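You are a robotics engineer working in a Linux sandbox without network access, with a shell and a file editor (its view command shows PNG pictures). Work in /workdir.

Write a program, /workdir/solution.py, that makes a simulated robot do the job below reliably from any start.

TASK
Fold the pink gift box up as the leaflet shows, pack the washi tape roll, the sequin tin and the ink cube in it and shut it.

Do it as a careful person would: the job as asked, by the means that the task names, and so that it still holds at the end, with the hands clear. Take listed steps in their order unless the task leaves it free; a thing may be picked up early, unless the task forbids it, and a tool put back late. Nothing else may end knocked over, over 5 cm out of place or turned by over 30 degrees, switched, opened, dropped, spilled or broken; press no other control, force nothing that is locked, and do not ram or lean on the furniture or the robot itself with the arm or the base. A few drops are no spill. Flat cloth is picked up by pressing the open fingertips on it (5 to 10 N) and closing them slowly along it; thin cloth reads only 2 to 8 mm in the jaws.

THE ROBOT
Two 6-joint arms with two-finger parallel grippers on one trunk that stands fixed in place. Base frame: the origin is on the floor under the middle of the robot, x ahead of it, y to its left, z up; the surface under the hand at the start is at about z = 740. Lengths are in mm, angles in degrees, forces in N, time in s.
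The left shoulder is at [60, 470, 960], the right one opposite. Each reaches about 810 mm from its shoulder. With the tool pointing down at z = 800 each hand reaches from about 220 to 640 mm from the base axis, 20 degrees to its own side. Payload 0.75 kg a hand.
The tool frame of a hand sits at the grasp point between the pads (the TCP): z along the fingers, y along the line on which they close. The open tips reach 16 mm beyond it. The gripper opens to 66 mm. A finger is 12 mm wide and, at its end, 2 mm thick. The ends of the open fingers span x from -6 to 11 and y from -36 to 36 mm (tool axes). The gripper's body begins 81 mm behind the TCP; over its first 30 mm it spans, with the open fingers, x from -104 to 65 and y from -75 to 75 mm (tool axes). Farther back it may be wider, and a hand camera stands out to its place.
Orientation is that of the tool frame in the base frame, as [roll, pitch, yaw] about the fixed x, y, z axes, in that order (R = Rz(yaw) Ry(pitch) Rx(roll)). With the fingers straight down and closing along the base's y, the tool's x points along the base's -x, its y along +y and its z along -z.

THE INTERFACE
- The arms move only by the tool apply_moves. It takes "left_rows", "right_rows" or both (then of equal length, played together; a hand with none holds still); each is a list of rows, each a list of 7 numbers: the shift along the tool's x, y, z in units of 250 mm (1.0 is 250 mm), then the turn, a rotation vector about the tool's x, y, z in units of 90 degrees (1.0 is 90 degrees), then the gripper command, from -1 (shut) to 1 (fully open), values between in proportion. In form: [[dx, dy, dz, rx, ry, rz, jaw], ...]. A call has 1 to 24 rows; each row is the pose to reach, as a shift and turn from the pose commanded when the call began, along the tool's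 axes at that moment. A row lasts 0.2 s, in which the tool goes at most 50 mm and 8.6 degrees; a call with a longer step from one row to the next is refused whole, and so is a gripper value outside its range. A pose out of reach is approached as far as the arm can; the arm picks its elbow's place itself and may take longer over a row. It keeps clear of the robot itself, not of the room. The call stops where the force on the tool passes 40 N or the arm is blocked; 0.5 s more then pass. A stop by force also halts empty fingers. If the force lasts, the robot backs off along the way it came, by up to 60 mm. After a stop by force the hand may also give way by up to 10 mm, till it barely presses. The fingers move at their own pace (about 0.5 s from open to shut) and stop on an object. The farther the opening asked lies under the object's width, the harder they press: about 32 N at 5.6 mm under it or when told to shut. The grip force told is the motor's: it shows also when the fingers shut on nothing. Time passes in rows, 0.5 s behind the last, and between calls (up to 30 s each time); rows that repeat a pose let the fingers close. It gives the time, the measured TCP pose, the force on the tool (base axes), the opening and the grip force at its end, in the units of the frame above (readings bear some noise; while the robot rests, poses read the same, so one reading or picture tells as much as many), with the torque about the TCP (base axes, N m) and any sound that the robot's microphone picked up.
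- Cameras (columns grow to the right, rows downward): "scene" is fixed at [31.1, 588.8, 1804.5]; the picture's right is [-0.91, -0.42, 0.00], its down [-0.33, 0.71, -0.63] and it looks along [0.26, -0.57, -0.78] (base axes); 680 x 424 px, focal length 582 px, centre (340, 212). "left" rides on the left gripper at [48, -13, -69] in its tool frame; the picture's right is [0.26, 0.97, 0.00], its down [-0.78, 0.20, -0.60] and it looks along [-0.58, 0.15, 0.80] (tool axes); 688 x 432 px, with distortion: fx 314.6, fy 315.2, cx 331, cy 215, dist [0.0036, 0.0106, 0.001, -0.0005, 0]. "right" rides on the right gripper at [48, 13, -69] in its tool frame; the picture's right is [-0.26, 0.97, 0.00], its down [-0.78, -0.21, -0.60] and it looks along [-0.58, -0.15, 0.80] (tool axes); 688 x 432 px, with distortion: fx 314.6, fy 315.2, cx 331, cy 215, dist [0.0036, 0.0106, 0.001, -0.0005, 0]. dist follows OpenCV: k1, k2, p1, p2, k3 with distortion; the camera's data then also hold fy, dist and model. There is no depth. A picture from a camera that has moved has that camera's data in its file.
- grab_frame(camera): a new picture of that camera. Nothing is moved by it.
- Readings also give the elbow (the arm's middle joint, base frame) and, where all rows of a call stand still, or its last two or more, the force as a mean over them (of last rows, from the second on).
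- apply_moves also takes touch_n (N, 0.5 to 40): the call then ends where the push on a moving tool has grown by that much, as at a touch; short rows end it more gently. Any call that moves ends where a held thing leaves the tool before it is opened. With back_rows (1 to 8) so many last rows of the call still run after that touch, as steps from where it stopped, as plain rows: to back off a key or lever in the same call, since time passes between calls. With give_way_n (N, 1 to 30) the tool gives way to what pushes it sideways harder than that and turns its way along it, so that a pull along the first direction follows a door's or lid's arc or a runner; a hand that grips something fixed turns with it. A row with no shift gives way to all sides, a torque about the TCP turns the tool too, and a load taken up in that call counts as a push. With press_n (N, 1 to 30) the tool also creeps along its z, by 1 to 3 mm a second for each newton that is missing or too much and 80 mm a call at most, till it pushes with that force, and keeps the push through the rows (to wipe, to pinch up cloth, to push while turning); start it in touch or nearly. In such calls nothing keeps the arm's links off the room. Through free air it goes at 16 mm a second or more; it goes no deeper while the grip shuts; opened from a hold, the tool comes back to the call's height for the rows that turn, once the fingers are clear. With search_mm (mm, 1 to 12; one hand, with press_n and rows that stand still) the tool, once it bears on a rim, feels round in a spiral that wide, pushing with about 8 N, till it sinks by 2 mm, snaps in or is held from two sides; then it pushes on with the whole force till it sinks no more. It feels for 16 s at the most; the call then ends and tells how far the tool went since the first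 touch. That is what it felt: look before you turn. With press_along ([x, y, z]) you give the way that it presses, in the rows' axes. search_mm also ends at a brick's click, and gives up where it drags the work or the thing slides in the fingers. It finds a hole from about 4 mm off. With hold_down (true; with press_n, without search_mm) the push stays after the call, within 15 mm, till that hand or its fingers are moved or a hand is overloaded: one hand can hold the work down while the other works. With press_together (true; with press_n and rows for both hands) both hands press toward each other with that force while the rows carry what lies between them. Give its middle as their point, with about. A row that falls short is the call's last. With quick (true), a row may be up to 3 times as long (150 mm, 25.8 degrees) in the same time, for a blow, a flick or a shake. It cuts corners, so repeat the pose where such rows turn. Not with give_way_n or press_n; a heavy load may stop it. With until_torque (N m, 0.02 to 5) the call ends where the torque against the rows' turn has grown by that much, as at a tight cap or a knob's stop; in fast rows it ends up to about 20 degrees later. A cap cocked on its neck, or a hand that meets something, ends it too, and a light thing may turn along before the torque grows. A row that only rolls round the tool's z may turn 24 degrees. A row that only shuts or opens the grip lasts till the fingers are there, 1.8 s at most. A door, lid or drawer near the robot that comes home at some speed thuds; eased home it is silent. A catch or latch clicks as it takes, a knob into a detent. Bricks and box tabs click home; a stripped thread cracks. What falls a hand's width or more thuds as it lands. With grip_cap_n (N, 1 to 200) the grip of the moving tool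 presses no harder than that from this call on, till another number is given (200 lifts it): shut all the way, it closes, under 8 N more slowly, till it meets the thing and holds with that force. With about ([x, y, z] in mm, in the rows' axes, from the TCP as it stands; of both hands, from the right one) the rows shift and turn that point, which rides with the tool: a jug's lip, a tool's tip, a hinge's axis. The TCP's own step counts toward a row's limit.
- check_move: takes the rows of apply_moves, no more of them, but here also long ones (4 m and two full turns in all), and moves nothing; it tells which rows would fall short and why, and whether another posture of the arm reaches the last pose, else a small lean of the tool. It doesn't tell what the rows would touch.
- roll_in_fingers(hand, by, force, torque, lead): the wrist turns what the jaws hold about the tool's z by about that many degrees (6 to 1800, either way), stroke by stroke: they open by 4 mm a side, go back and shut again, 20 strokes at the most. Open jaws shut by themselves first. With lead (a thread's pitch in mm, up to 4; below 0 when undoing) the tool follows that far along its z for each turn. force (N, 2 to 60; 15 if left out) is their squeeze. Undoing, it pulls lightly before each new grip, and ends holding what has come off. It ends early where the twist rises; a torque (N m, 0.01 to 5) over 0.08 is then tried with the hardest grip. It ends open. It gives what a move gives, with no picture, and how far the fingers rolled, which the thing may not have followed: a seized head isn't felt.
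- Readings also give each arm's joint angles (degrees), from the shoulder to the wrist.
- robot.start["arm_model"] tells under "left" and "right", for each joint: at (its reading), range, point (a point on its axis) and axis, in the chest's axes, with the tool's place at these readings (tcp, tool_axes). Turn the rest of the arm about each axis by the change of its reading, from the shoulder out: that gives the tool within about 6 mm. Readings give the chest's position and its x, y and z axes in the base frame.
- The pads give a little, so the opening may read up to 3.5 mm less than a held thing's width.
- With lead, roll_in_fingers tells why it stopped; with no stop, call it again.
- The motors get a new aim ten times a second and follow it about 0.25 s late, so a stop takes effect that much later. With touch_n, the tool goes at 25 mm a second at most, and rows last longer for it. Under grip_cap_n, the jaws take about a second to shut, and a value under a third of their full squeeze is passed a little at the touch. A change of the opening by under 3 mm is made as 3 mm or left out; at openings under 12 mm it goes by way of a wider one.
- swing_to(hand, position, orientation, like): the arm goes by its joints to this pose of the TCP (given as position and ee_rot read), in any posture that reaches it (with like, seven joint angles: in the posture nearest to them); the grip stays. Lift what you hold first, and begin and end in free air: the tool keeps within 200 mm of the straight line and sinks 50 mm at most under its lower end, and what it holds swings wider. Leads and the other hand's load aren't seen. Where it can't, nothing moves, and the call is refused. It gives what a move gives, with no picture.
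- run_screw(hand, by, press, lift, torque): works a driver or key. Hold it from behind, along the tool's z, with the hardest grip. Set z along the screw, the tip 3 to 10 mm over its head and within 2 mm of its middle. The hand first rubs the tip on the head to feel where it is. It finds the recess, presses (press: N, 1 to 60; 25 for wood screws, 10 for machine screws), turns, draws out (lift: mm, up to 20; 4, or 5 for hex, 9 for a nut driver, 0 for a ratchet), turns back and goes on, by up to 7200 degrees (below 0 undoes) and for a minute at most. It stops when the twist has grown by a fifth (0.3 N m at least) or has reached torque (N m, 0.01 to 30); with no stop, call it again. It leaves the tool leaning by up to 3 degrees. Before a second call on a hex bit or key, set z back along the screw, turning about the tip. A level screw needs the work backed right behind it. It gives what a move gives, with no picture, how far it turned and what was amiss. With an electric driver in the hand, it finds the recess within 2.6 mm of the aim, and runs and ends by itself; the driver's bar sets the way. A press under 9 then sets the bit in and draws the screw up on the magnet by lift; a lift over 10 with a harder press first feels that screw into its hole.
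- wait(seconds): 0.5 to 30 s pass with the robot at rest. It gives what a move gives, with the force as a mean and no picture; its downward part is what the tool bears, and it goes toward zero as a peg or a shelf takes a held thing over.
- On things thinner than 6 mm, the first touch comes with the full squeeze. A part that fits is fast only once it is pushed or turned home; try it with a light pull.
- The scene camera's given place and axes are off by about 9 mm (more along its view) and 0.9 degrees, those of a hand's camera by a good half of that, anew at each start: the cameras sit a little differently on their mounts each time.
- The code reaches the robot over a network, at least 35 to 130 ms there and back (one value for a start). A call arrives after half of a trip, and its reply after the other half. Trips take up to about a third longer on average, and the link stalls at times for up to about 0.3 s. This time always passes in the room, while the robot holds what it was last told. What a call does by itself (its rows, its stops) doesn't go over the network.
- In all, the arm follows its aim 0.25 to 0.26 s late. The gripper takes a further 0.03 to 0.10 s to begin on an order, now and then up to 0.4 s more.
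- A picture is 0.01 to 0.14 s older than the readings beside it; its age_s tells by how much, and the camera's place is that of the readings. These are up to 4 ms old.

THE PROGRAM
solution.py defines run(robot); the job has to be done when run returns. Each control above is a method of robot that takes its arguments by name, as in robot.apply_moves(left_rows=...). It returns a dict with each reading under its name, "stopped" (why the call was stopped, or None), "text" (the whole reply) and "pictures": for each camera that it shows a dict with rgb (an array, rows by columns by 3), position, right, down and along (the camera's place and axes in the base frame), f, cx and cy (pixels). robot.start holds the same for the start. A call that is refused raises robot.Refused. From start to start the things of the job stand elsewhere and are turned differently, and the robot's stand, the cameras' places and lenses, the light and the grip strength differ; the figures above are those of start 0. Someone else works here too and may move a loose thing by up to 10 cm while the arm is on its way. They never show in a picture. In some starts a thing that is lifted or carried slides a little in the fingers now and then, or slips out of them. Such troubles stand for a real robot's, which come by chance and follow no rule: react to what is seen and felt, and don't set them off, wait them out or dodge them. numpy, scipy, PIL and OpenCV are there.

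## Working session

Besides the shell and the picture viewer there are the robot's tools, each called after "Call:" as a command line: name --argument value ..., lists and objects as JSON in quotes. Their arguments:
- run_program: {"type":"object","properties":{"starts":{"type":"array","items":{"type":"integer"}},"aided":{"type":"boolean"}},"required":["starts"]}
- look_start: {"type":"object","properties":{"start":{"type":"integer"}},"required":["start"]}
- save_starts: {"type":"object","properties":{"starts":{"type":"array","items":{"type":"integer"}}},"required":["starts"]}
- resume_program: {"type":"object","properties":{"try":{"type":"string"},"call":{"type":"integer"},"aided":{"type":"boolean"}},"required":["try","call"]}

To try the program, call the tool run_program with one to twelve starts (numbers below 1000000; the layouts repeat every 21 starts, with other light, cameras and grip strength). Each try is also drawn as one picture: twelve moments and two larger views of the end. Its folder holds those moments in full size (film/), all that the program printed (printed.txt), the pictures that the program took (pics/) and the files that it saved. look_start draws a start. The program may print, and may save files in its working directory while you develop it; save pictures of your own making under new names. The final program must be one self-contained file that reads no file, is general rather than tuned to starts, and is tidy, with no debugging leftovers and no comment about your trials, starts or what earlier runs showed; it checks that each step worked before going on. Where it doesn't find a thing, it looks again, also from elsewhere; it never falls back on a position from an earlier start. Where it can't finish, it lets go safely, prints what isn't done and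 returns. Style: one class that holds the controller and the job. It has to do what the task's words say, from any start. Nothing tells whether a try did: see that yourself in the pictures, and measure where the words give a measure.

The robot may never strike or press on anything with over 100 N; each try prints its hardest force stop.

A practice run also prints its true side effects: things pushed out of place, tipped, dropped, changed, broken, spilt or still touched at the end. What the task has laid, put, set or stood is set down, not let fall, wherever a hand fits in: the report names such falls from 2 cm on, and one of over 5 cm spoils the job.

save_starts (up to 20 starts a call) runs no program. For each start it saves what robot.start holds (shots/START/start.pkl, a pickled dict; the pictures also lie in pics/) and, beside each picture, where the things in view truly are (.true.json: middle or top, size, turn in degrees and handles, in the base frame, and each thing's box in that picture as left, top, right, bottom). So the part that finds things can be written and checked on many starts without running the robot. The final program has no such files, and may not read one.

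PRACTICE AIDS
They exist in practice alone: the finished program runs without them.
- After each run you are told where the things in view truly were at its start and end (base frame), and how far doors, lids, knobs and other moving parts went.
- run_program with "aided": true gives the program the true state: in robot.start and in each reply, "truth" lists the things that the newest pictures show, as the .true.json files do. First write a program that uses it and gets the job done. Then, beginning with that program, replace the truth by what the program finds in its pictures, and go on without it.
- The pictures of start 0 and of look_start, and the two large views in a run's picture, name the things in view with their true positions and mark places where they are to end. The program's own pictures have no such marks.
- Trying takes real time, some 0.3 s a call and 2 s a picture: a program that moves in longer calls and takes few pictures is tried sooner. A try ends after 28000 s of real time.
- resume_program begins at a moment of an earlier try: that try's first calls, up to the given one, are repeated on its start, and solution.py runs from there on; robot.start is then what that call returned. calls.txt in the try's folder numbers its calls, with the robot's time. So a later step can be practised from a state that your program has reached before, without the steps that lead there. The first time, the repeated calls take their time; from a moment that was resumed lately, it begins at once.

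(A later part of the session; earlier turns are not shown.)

```bash
cd /workdir && wc -l *.py && cat job.py
```

```text
   15 an1.py
   29 an2.py
   10 an3.py
   43 an4.py
   17 an5.py
   29 clear.py
  305 core.py
   56 dev.py
   64 dry.py
   28 e022.py
  107 exp.py
  377 geo.py
  244 job.py
   34 kin.py
   19 off.py
   18 reach.py
   14 rect.py
   17 sheet.py
   32 solution.py
   12 t1.py
    8 t2.py
   12 tab.py
   18 tab2.py
   54 tmpl.py
   17 top.py
 1579 total
from core import *

TIP = 16.3


def sin(degrees):
    return np.sin(np.radians(degrees))


def cos(degrees):
    return np.cos(np.radians(degrees))


def tool_axes(fingers, closing, back):
    """The tool's axes from where the fingers point and close; the camera is on the side of back."""
    z = unit(fingers)
    x = unit(np.cross(closing, z))
    x = x if x @ back > 0 else -x
    return np.transpose([x, np.cross(z, x), z])


def placed(R, on_tool, point):
    """The tool pose that brings a point of the tool to a point."""
    return pose(np.asarray(point, float) - R @ on_tool, R)


def shut_fingers():
    """Points on the shut fingers in the tool frame; the first is the middle of the tips."""
    return np.array([(3, 0, TIP)] + [(x, side * (1.6 + 0.43 * u), TIP - u) for u in range(0, 40, 2)
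                                     for x in (-2 - 0.19 * u, 8.1 + 0.21 * u) for side in (-1, 1)])


class Fold(Job):
    def slide(self, goal):
        """Drag the flat blank to a place, with a hand on each end."""
        holds = {"left": finger_at(aim(-70, 25), (0, 100, 4)),
                 "right": finger_at(aim(70, 25), (0, -170, 4))}
        start = self.box
        self.move(**{h: [shifted(start @ T, 60 * Z), shifted(start @ T, 8 * Z)] for h, T in holds.items()})
        self.move(speed=40, **{h: [Stop(start @ T, -8 * Z)] for h, T in holds.items()})
        ways = {h: (goal @ T - start @ T)[:3, 3] for h, T in holds.items()}
        self.move(speed=40, rest=2, **{h: [Stop(blend(start, goal, u) @ T, 4 * unit(ways[h]) - 8 * Z) for u in np.linspace(0, 1, 5)]
                               for h, T in holds.items()})
        self.trace("slid", *HANDS)
        self.move(speed=60, **{h: [Stop(goal @ T, -8 * Z), goal @ T, shifted(goal @ T, 50 * Z)] for h, T in holds.items()})
        self.box = goal

    def trace(self, tag, *hands):
        pass

    def crease(self, name, along=0.0):
        """A frame on a crease: x along it, y to the panel as it lay flat, z the way it folds."""
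        parent, point, axis, _ = PANELS[name]
        return self.box @ panel_poses(self.angles)[parent] @ pose(
            np.r_[point, CARD / 2] + along * np.abs(axis), np.transpose([axis, np.cross(Z, axis), Z]))

    def pinch_up(self, hand, name, along, width, behind, lean, back, tilt):
        """Raise a panel off the table between a fingertip behind its crease and one on its edge."""
        C = self.crease(name, along)
        back = C[:3, :3].T @ back
        heel, wide, rest = np.array([0, -behind, CARD / 2]), width + behind, 0.62 * (tilt - 11)
        corner = 8 if lean else 3

        def at(angle, out=0.0, height=0.0):
            span = rot(X, angle) @ (0, width, -CARD / 2) - heel
            slant = np.interp(angle, (22, 48), (lean, min(lean, 4)))
            R = tool_axes(np.cross(unit(span), X) * cos(slant) - np.sign(back[0]) * X * sin(slant), span, back)
            finger = (corner, -np.sign(R[:, 1] @ span) * np.linalg.norm(span) / 2, TIP)
            return C @ placed(R, finger, heel + (0, out, height + width * max(-sin(angle), 0)))

        def pressed(angle, push, inward, out=0.0):
            T, force = at(angle, out), C[:3, :3] @ (0, -inward, -push)
            bearing = heel + np.interp(angle, (-2, 2), (wide, 0)) * Y
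            twist = np.cross(apply(C, bearing) - T[:3, 3], force) + np.clip(angle, 0, 20) * 6 * C[:3, 0]
            return Stop(T, np.r_[force, twist], firm=(push + 6, push + 12) if push > 10 else None)

        self.move(**{hand: [Stop(self.posture(hand, at(-3, 6, 60), at(0), at(tilt)), jaw=wide), at(-3, 6, 7)]})
        self.settle(hand, at(-3, 6, 4))
        self.move(speed=25, **{hand: [pressed(-3, 3, 0, 6), pressed(-3, 3, 2, 0), pressed(-3, 3, 4, 0)]})
        self.trace("edge", hand)
        self.move(speed=25, **{hand: [pressed(-3, 16, 4), pressed(0, 16, 4), pressed(2, 16, 4)]})
        self.move(jaw={hand: 0}, rest=5, options=dict(grip_cap_n=14), **{hand: [pressed(2, 16, 4)]})
        self.trace("shut", hand)
        C = shifted(C, (self.tool(hand) - at(2))[:3, 3] * (1, 1, 0))
        for squeeze, angles in ((14, np.linspace(6, 32, 6)), (9, np.linspace(38, tilt, 5))):
            self.move(speed=80, options=dict(grip_cap_n=squeeze), **{hand: [pressed(a, 16, 1.5, -a / 40) for a in angles]})
            T = inv(C) @ self.tool(hand); s = np.sign(T[1, 1]); o = self.reply[hand + "_opening"]
            print("tilt", round(angles[-1]), "heel", apply(T, (corner, -s * o / 2, TIP))[1:], "grip", self.reply[hand + "_grip_force"], end=" ")
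            self.trace("up", hand)
            held = self.reply[hand + "_opening"] > width - 10
            if not held:
                self.move(**{hand: [self.tool(hand), shifted(self.tool(hand), 70 * Z)]})
                return False
        self.read(self.robot.wait(seconds=4))
        self.move(speed=90, **{hand: [pressed(a, 10, 1, -1) for a in np.linspace(tilt, rest + 4, 4)]})
        self.move(speed=90, **{hand: [Stop(at(rest, 0, 2), jaw=wide + 12), at(rest - 8, 0, 65)]})
        self.angles[name] = rest
        return True

    def holding(self, C, angle, reach, slant, back, off=0.0):
        """The tool pose that holds a panel from its edge, the tips so far from the crease."""
        P = C @ pose(R=rot(X, angle))
        along = np.sign(C[:3, 0] @ back) * X
        R = tool_axes(-Y * cos(slant) - along * sin(slant), Z, along)
        return P @ finger_at(R, (0, reach + 5 * abs(sin(slant)), off))

    def overbend(self, hand, name, along, width, back, top):
        """Grip a half-raised panel, turn it over and press it to an angle, from which it springs back."""
        C, start = self.crease(name, along), self.angles[name]
        steep, turned, rest = np.clip(start + 25, 68, 110), 132, 0.655 * (top - 11)
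        depth = min((width * sin(start) - 3) / sin(steep), width - 21)
        reach = width - depth

        def around(slant, angle, opening, out=0.0, clear=0.0):
            turn = steep - angle
            return Stop(self.holding(C, steep, width * cos(turn) - depth + out, slant, back,
                                     opening / 2 - width * sin(turn) - CARD / 2 - clear), jaw=opening)

        def held(slant, angle):
            return Stop(self.holding(C, angle, reach, slant, back), -2 * Z)

        def pressing(slant, angle, tool, force, out=0.0, clear=0.0):
            lead = angle - tool
            opening = max(depth * sin(lead) + 9 + 2 * clear, 12)
            T = self.holding(C, tool, reach * cos(lead) + CARD / 2 * sin(lead) + out, slant, back,
                             reach * sin(lead) - CARD / 2 * cos(lead) + opening / 2 - clear)
            return Stop(T, force * (C[:3, :3] @ (0, -sin(angle + 15), cos(angle + 15))), opening)

        wide = min(depth * np.tan(np.radians(steep - start)) + 22, 60)
        slant, posture = self.choose(
            hand, (10, 17, 24, 31, 38), penalty=lambda slant: 5 * slant,
            path_for=lambda slant: [around(slant, start, wide, depth + 20, 9).pose, held(slant, steep).pose,
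                                    held(slant, turned).pose, pressing(slant, top, 104, 0).pose])
        print("!", name, "slant", slant, posture)
        self.move(**{hand: [Stop(posture, jaw=wide), around(slant, start, wide, 0, 9)]})
        self.moving = (name,)
        way = [around(slant, a, depth * np.tan(np.radians(steep - a)) + CARD) for a in np.linspace(start, steep, 4)]
        self.move(speed=50, rest=3, options=dict(grip_cap_n=200), **{hand: way[:-1] + [way[-1]._replace(jaw=0)]})
        self.trace("closed", hand)
        self.move(speed=110, **{hand: [held(slant, a) for a in np.linspace(steep, turned, 7)]})
        self.trace("turned", hand)
        force = 170 / reach
        way = [pressing(slant, a, t, force) for a, t in zip(np.linspace(turned + 2, top - 6, 4), np.linspace(turned - 6, 104, 4))]
        self.move(speed=70, **{hand: [held(slant, turned)._replace(load=way[0].load)] + way})
        self.trace("pressed", hand)
        self.settle(hand, pressing(slant, top, 104, force).pose, 0.6)
        self.trace("top", hand)
        self.read(self.robot.wait(seconds=6))
        way = [pressing(slant, a, 104, f) for a, f in zip(np.linspace(top, rest + 5, 5), np.linspace(force, 0, 5))]
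        self.move(speed=80, **{hand: way + [pressing(slant, rest, min(rest, 104), 0, out, 12) for out in (0, depth + 30)]})
        self.angles[name], self.moving = rest, ()

    def hold_floor(self, hand, y, push):
        """Pin the floor to the table with the shut fingers."""
        s = SIGN[hand]
        T = self.box @ finger_at(aim(-s * 82, 30, s * 90), (0, y, 3.5))
        above = [T @ pose((0, 0, -d)) for d in (75, 8)]
        self.move(**{hand: [Stop(self.posture(hand, *above), jaw=0), above[1]]})
        self.settle(hand, above[1], 2)
        self.move(speed=50, **{hand: [T, Stop(T, -push * Z)]})

    def withdraw(self, hand, distance=75):
        T = self.tool(hand)
        self.move(**{hand: [T, T @ pose((0, 0, -distance))]})

    def panel(self, name, angles):
        return self.box @ panel_poses({**self.angles, **angles})[name]

    def touching(self, name, angles, R, spot, clear=0.0):
        """The tool pose at which the shut fingers, their tips over a spot of a panel, touch its outside."""
        P = self.panel(name, angles)
        finger = shut_fingers() @ (P[:3, :3].T @ R).T
        finger += np.r_[spot, 0] - finger[0]
        depth = finger[within(HULLS[name], finger[:, :2]), 2].max()
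        return finger_at(R, apply(P, np.r_[spot, -depth - clear]))

    def fold_ear(self, hand, name, top):
        """Sweep an ear in with the shut fingers, to an angle from which it springs back."""
        sx, sy = np.sign(PANELS[name][3][0])
        reach = 46 if sy > 0 else 40

        def at(angle, clear=0.0, force=0.0):
            bearing = np.interp(angle, (75, 156), (105 if sx > 0 > sy else 90, 125))
            R = self.box[:3, :3] @ aim(np.degrees(np.arctan2(-sy * sin(bearing), -sx * cos(bearing))), 52)
            normal = self.panel(name, {name: angle})[:3, 2]
            return Stop(self.touching(name, {name: angle}, R, (sx * 92, sy * (68.2 + reach)), clear), force * normal)

        start = self.angles[name]
        first = at(start, 8).pose
        self.move(**{hand: [Stop(self.posture(hand, first @ pose((0, 0, -90)), first, at(65).pose, at(top).pose), jaw=0), first]})
        self.settle(hand, first, 2)
        for part in np.array_split(np.linspace(start, top, 15), 3):
            self.move(speed=70, **{hand: [at(a, 0, 1 + a / 50) for a in part]})
            self.trace("part", hand)
        self.settle(hand, at(top).pose, 1.5)
        self.trace("top", hand)
        self.read(self.robot.wait(seconds=4))
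        self.angles[name] = 0.655 * (top - 11)
        way = [at(a, 0, f) for a, f in zip(np.linspace(top, self.angles[name] - 10, 5), np.linspace(3.5, 0, 5))]
        self.move(speed=90, **{hand: way + [shifted(way[-1].pose, 60 * Z)]})

    def roll_front(self):
        """Raise the front wall, roll the inner wall over the ears and squeeze its tabs home."""
        hand, start, B = "left", self.angles["inner"], self.box[:3, :3]

        def axes(lean):
            return B @ tool_axes(-Z * cos(lean) - Y * sin(lean), Y * cos(lean) - Z * sin(lean), -X)

        def pushing(front, rim, inner, reach, lean, opening, force, clear=0.0):
            angles, R = {"front": front, "rim": rim, "inner": inner}, axes(lean)
            T = self.touching("inner", angles, R, (0, 123.3 + reach), clear)
            T = shifted(T, Z * max(0, TABLE_Z + 2 - apply(T, shut_fingers())[:, 2].min()))
            outward = R[:, 1] * np.sign(R[:, 1] @ B[:, 1])
            return Stop(shifted(T, outward * opening / 2), force * self.panel("inner", angles)[:3, 2], opening)

        def astride(rim, inner, reach, force, spare):
            R = axes(0)
            tip = apply(self.panel("inner", {"front": 90, "rim": rim, "inner": inner}), (0, 123.3 + reach, 0))
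            opening = 73 + spare - apply(inv(self.box), tip)[1]
            return Stop(finger_at(R, tip, -np.sign(R[:, 1] @ B[:, 1]) * opening / 2), B @ (0, spare / 3, -force), opening)

        first = pushing(0, 0, start, 30, 52, 0, 0, 3).pose
        outside = shifted(first, B @ (0, 25, 4))
        rising = [pushing(*p) for p in (
            (0, 0, start, 28, 52, 0, 0.5), (15, 7, start + 8, 26, 52, 0, 1), (30, 8, start + 12, 26, 52, 0, 1.2),
            (45, 9, start + 15, 27, 48, 14, 1.5), (60, 11, start + 25, 28, 42, 36, 2), (75, 13, 62, 30, 30, 52, 2.5),
            (86, 14, 80, 30, 16, 56, 3), (90, 15, 98, 30, 6, 52, 3))]
        down = [astride(*p) for p in ((16, 110, 30, 3, 8), (20, 122, 29, 3, 2), (30, 128, 28, 3, 0))]
        posture = self.posture(hand, shifted(outside, 50 * Z), first, rising[-1].pose, down[-1].pose)
        self.move(options=dict(grip_cap_n=200), **{hand: [Stop(posture, jaw=0), outside]})
        self.settle(hand, outside, 1.5)
        self.moving = ("front", "rim", "inner")
        for part in (rising[:3], rising[3:5], rising[5:7], rising[7:], down[:1], down[1:2], down[2:]):
            self.move(speed=70, **{hand: part})
            self.trace("push", hand)
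        shut = astride(90, 90, 26, 2, 0)._replace(jaw=0)
        self.move(speed=50, rest=6, **{hand: [shut]})
        self.trace("shut", hand)
        self.read(self.robot.wait(seconds=3))
        self.move(rest=2, **{hand: [Stop(shut.pose, jaw=24)]})
        self.trace("open", hand)
        self.move(**{hand: [shifted(shut.pose, 70 * Z)]})
        self.angles.update({"front": 90, "rim": 90, "inner": 90})
        self.moving = ()
```

```bash
cd /workdir && cat core.py
```

```text
from collections import namedtuple
from geo import *

STICTION = np.array([0.13, 0.8, 0.45, 0.2, 0.2, 0.2])
STIFFNESS = np.array([90, 265, 227, 25, 37, 20.0])
SIGN = {"left": 1, "right": -1}


Stop = namedtuple("Stop", "pose load jaw firm", defaults=((), None, None))


class Failed(Exception):
    """A step of the job that could not be done."""


class Job:
    def __init__(self, robot):
        self.robot = robot
        self.chain = {h: arm_chain(robot.start, h) for h in HANDS}
        self.offset = {h: np.zeros(6) for h in HANDS}
        self.mount = dict(MOUNT)
        self.jaw = {h: robot.start[h + "_opening"] for h in HANDS}
        self.lead = {h: np.zeros(6) for h in HANDS}
        self.load = {h: np.zeros(6) for h in HANDS}
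        self.q, self.aimed, self.order = {}, {}, {}
        self.read(robot.start)
        for hand in HANDS:
            self.anchor(hand)
        self.box, self.angles = None, dict(FLAT)

    # ------------------------------------------------------------ moving

    def read(self, reply):
        self.reply = reply
        for hand in HANDS:
            R = Rotation.from_euler("xyz", reply[hand + "_ee_rot"], degrees=True).as_matrix()
            told = np.array(reply[hand + "_joint angles"])[JOINTS]
            q, miss = inverse(self.chain[hand], pose(reply[hand + "_position"], R), told)
            self.q[hand] = q if miss < 1 and np.abs(q - told).max() < 1 else told

    def anchor(self, hand):
        """Take the arm to be resting, with the load that is planned for it, where it is read."""
        self.aimed[hand] = self.q[hand].copy()
        self.order[hand] = self.q[hand] + self.lead[hand] + self.strain(hand, self.q[hand], self.load[hand])

    def strain(self, hand, q, load):
        """How far the soft joints give under a force (N) and torque (N mm) at the tool."""
        return np.degrees(load @ forward(self.chain[hand], q)[1] / 1000 / STIFFNESS)

    def exerted(self, hand, q, strain):
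        """The force at the tool for which the motors work when the joints give so far."""
        J = forward(self.chain[hand], q)[1] * [[1], [1], [1], [100], [100], [100]]
        return np.linalg.solve(J @ J.T + 100 * np.eye(6), J @ (np.radians(strain) * STIFFNESS * 1000))[:3]

    def tool(self, hand, q=None):
        q = self.q[hand] if q is None else q
        return forward(self.chain[hand], q + self.offset[hand])[0]

    def joints_for(self, hand, goal, near=None):
        near = self.aimed[hand] if near is None else near
        q, miss = inverse(self.chain[hand], goal, near + self.offset[hand])
        return q - self.offset[hand], miss

    def effort(self, hand, path):
        """How hard a path is to follow from the best posture for its start, and that posture."""
        best = (np.inf, None)
        q, _ = self.joints_for(hand, path[0], np.array([55, 30, 70, 0, 40, 0.0]))
        poses = [blend(a, b, u) for a, b in zip(path, path[1:])
                 for u in np.linspace(0, 1, int(gap(a, b)[1] / 12) + 2)[1:]]
        for flip in (0, 180, -180):
            for turn in (0, 360, -360):
                start = q * [1, 1, 1, 1, -1 if flip else 1, 1] + [0, 0, 0, flip, 0, turn - flip]
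                if np.abs(start).max() > 200:
                    continue
                start, miss = self.joints_for(hand, path[0], start)
                cost, last = 0.3 * np.abs(start - self.aimed[hand]).sum() + abs(start[3]), start
                stretch = 50 - start[2]
                for goal in poses:
                    if miss > 3:
                        break
                    following, miss = self.joints_for(hand, goal, last)
                    cost, last = cost + np.abs(following - last).sum(), following
                    stretch = max(stretch, 50 - last[2])
                cost += 8 * max(stretch, 0)
                if miss <= 3 and cost < best[0]:
                    best = (cost, start)
        return best

    def choose(self, hand, choices, path_for, penalty=lambda choice: 0):
        """The choice whose path the arm follows most easily, and the posture to start in."""
        rated = [self.effort(hand, path_for(choice)) for choice in choices]
        best = np.argmin([cost + penalty(choice) for (cost, _), choice in zip(rated, choices)])
        if rated[best][1] is None:
            raise Failed(f"the {hand} hand cannot reach {path_for(choices[0])[0][:3, 3].round()}")
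        return choices[best], rated[best][1]

    def posture(self, hand, *path):
        return self.choose(hand, [path], list)[1]

    def plan(self, hand, path, speed):
        """Joint angles a row apart along a path, with the leads for friction and push.

        A path holds tool poses, pairs of a pose and the force to exert there, or
        joint angles to swing to.
        """
        q, lead, load, jaw = self.aimed[hand], self.lead[hand], self.load[hand], self.jaw[hand]
        steps = []
        for goal, force, opening, firm in (p if isinstance(p, Stop) else Stop(p) for p in path):
            force, opening = np.r_[force, np.zeros(6)][:6], jaw if opening is None else opening
            first, here, swing = q, self.tool(hand, q), goal.ndim == 1
            u, stride = 0.0, 1.0
            while u < 1:
                v = min(1.0, u + stride)
                following, miss = ((first + (goal - first) * v, 0) if swing else
                                   self.joints_for(hand, blend(here, goal, v), q))
                distance, angle = gap(self.tool(hand, q), self.tool(hand, following))
                excess = max(distance / (0.2 * speed), angle / min(6.5, 0.08 * speed),
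                             np.abs(following - q).max() / 10, abs(opening - jaw) * (v - u) / 16,
                             np.linalg.norm((force - load)[:3]) * (v - u) / 4)
                if excess > 1 and v - u > 0.004:
                    stride = (v - u) / min(excess * 1.05, 4)
                    continue
                if miss > 8 or excess > 1.2:
                    raise Failed(f"the {hand} hand cannot reach {goal[:3, 3].round()}")
                lead = np.clip(lead + 12 * (following - q), -STICTION, STICTION)
                q, u, now = following, v, load + (force - load) * v
                if firm:
                    push = -self.exerted(hand, q, lead + self.strain(hand, q, now))[2]
                    now[2] += push - np.clip(push, *firm)
                last = steps[-1][2] if steps else self.load[hand]
                for share in np.linspace(0, 1, int(abs(now[2] - last[2]) / 6) + 2)[1:]:
                    steps.append((q, lead, last + (now - last) * share, jaw + (opening - jaw) * v))
                stride *= min(2, 0.95 / max(excess, 0.1))
            load, jaw = force, opening
        return steps

    def move(self, speed=140, jaw=None, free=True, rest=1, options=None, **paths):
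        """Take one or both hands along their paths; true unless something stopped them."""
        self.jaw.update(jaw or {})
        plans = {hand: self.plan(hand, path, speed) for hand, path in paths.items()}
        count = max(map(len, plans.values())) + rest
        for first in range(0, count, 24):
            rows = {}
            for hand, plan in plans.items():
                base = inv(forward(self.chain[hand], self.order[hand])[0])
                rows[hand + "_rows"] = []
                for i in range(first, min(count, first + 24)):
                    q, lead, self.load[hand], self.jaw[hand] = plan[min(i, len(plan) - 1)]
                    strain = self.strain(hand, q, self.load[hand])
                    step = base @ forward(self.chain[hand], q + lead + strain)[0]
                    rows[hand + "_rows"].append(
                        [*step[:3, 3] / 250, *rotvec(step[:3, :3]) / 90,
                         min(self.jaw[hand] / 33 - 1, 1.0) if self.jaw[hand] >= 12 else -1.0])
                self.aimed[hand], self.lead[hand], self.order[hand] = q, lead, q + lead + strain
            self.read(self.robot.apply_moves(**rows, **(options or {})))
            stopped = self.reply["stopped"] or "out of reach" in self.reply["text"]
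            if stopped:
                break
        for hand in plans:
            if stopped:
                self.lead[hand], self.load[hand] = np.zeros(6), np.zeros(6)
            if stopped or (free and not self.load[hand].any()):
                self.anchor(hand)
        return not stopped

    def settle(self, hand, goal, within=0.8):
        """Bring a hand accurately to a pose."""
        for _ in range(4):
            distance, angle = gap(self.tool(hand), goal)
            if distance < within and angle < 1:
                break
            self.anchor(hand)
            self.move(speed=60, **{hand: [Stop(goal, self.load[hand])]})

    # ------------------------------------------------------------ seeing

    def look(self, hand):
        view = analyse(self.robot.grab_frame(camera=hand)["pictures"][hand])
        view.update(hand=hand, q=self.q.get(hand), opening=self.reply.get(hand + "_opening"))
        return view

    def camera(self, view):
        hand = view.get("hand")
        if hand in HANDS:
            return self.tool(hand, view["q"]) @ self.mount[hand]
        return pose(view["position"], np.transpose([view["right"], view["down"], view["along"]]))

    def viewpoint(self, hand, target, R, distance):
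        """The tool pose that shows a target in the clear part of the picture."""
        sight = unit([-0.36, 0.1 * SIGN[hand], 0.93])
        return pose(target - R @ (MOUNT[hand][:3, 3] + distance * sight), R)

    def fit_mount(self, hand, views):
        """Place the camera on the hand from the outline of the open fingers."""
        grey = np.max([v["light"] for v in views], 0)
        points, along, outward = finger_outline(np.median([v["opening"] for v in views]))
        shift = np.zeros(3)
        for reach in (40, 25, 12, 6, 3):
            T = inv(shifted(MOUNT[hand], shift))
            pixels, normals = image_normals(views[0], apply(T, points), along @ T[:3, :3].T,
                                            outward @ T[:3, :3].T)
            found, rise = step_edges(-np.minimum(grey, 0.7), pixels, normals, reach)
            good = rise > 0.12

            def errors(mount):
                offsets = project(views[0], apply(inv(mount), points)) - found
                return (offsets * normals).sum(1)[good]

            shift = least_squares(lambda s: np.r_[softened(
                errors(shifted(MOUNT[hand], s)), reach / 4), s / 10], shift).x
        return shift, errors

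    def calibrate(self, views, place):
        """Fit joint offsets, camera mounts and the blank's place to pictures of it."""
        fingers, x = {}, np.r_[np.zeros(24), place]
        for k, hand in enumerate(HANDS):
            x[12 * k + 6:12 * k + 9], fingers[hand] = self.fit_mount(
                hand, [v for v in views if v["hand"] == hand])
        spread = np.tile([0.7, 0.7, 0.7, 2.5, 2.5, 2.5, 5, 5, 5, 0.5, 0.5, 0.5], 2)
        poses = panel_poses(FLAT)

        def adopt(x):
            for k, hand in enumerate(HANDS):
                self.offset[hand] = x[12 * k:12 * k + 6]
                self.mount[hand] = nudged(MOUNT[hand], x[12 * k + 6:12 * k + 12])
            self.box = on_table(*x[24:])

        def errors(x):
            adopt(x)
            seen = [softened(edge_errors(v, inv(self.box) @ self.camera(v), poses, m), scale) / 2
                    for v, m in zip(views, matches)]
            return np.concatenate(seen + [softened(fingers[h](self.mount[h]), 0.5) for h in HANDS]
                                  + [x[:24] / spread])

        adopt(x)
        matches = [self.lock_on(view)[1] for view in views]
        for scale in (8, 2, 0.7, 0.7):
            x = least_squares(errors, x, max_nfev=8).x
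            adopt(x)
            if scale < 1:
                matches = [card_edges(v, inv(self.box) @ self.camera(v), FLAT, 4) for v in views]
        return [edge_errors(v, inv(self.box) @ self.camera(v), poses, m) for v, m in zip(views, matches)]

    def lock_on(self, view):
        """Match the flat blank in one picture whose camera is known only roughly."""
        camera = self.camera(view)
        place, score = find_blank([(view, camera)])
        start = inv(on_table(*place)) @ camera
        poses, change = panel_poses(FLAT), np.zeros(6)
        for reach in (20, 12, 8, 4):
            matches = card_edges(view, nudged(start, change), FLAT, reach)
            change = least_squares(lambda c: np.r_[
                softened(edge_errors(view, nudged(start, c), poses, matches), reach / 5),
                c / [5, 5, 5, 1.5, 1.5, 1.5]], change, max_nfev=10).x
        return nudged(start, change), matches

    def survey(self):
        first = [dict(analyse(p), hand=h, q=self.q.get(h)) for h, p in self.robot.start["pictures"].items()]
        place, score = find_blank([(v, self.camera(v)) for v in first])
        box, views = on_table(*place), []
        for hand in HANDS:
            s, other = SIGN[hand], HANDS[SIGN[hand] > 0]
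            self.move(**{other: [pose((330, -s * 290, 980), aim(s * 40, 15))]}, jaw={other: 66})
            for heading, lean, roll, distance, y in ((50, 12, 0, 290, -30), (55, 25, 70, 270, -20),
                                                     (55, 25, -70, 270, -20), (80, 35, 0, 220, -20),
                                                     (25, 20, 20, 200, 0)):
                target = apply(box, (0, y - 45 * (s < 0), 0))
                goal = self.viewpoint(hand, target, aim(-s * heading, lean, s * roll), distance)
                while self.joints_for(hand, goal)[1] > 0.5:
                    goal = shifted(goal, 10 * unit(self.chain[hand]["points"][1] - goal[:3, 3]))
                self.move(**{hand: [goal]}, jaw={hand: 66})
                views.append(self.look(hand))
        return views, place

    def locate(self, views, free=(), reaches=(28, 16, 8, 4, 4)):
        """Fit the box's place, and the angles of the named creases, to pictures."""
        cameras, before = [self.camera(v) for v in views], dict(self.angles)
        first = np.r_[self.box[:2, 3], rotvec(self.box[:3, :3])[2], [before[n] for n in free]]
        spread = np.r_[30, 30, 10, np.full(len(free), 15)]

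        def adopt(x):
            self.box, self.angles = on_table(*x[:3]), {**before, **dict(zip(free, x[3:]))}

        def errors(x):
            adopt(x)
            poses = panel_poses(self.angles)
            return np.concatenate([edge_errors(v, inv(self.box) @ c, poses, m)
                                   for v, c, m in zip(views, cameras, matches)])

        x = first
        for reach in reaches:
            matches = [card_edges(v, inv(self.box) @ c, self.angles, reach) for v, c in zip(views, cameras)]
            x = least_squares(lambda x: np.r_[softened(errors(x), reach / 4), (x - first) / spread],
                              x, max_nfev=8).x
            adopt(x)
        return errors(x), matches

    def lookout(self, hand):
        s = SIGN[hand]
        heading = rotvec(self.box[:3, :3])[2] - s * 62
        return self.viewpoint(hand, apply(self.box, (0, s * 25, 10)), aim(heading, 22), 290)

    def inspect(self, free=()):
        self.move(**{h: [Stop(self.posture(h, self.lookout(h)), jaw=66)] for h in HANDS})
        return self.locate([self.look(h) for h in HANDS], free)
```

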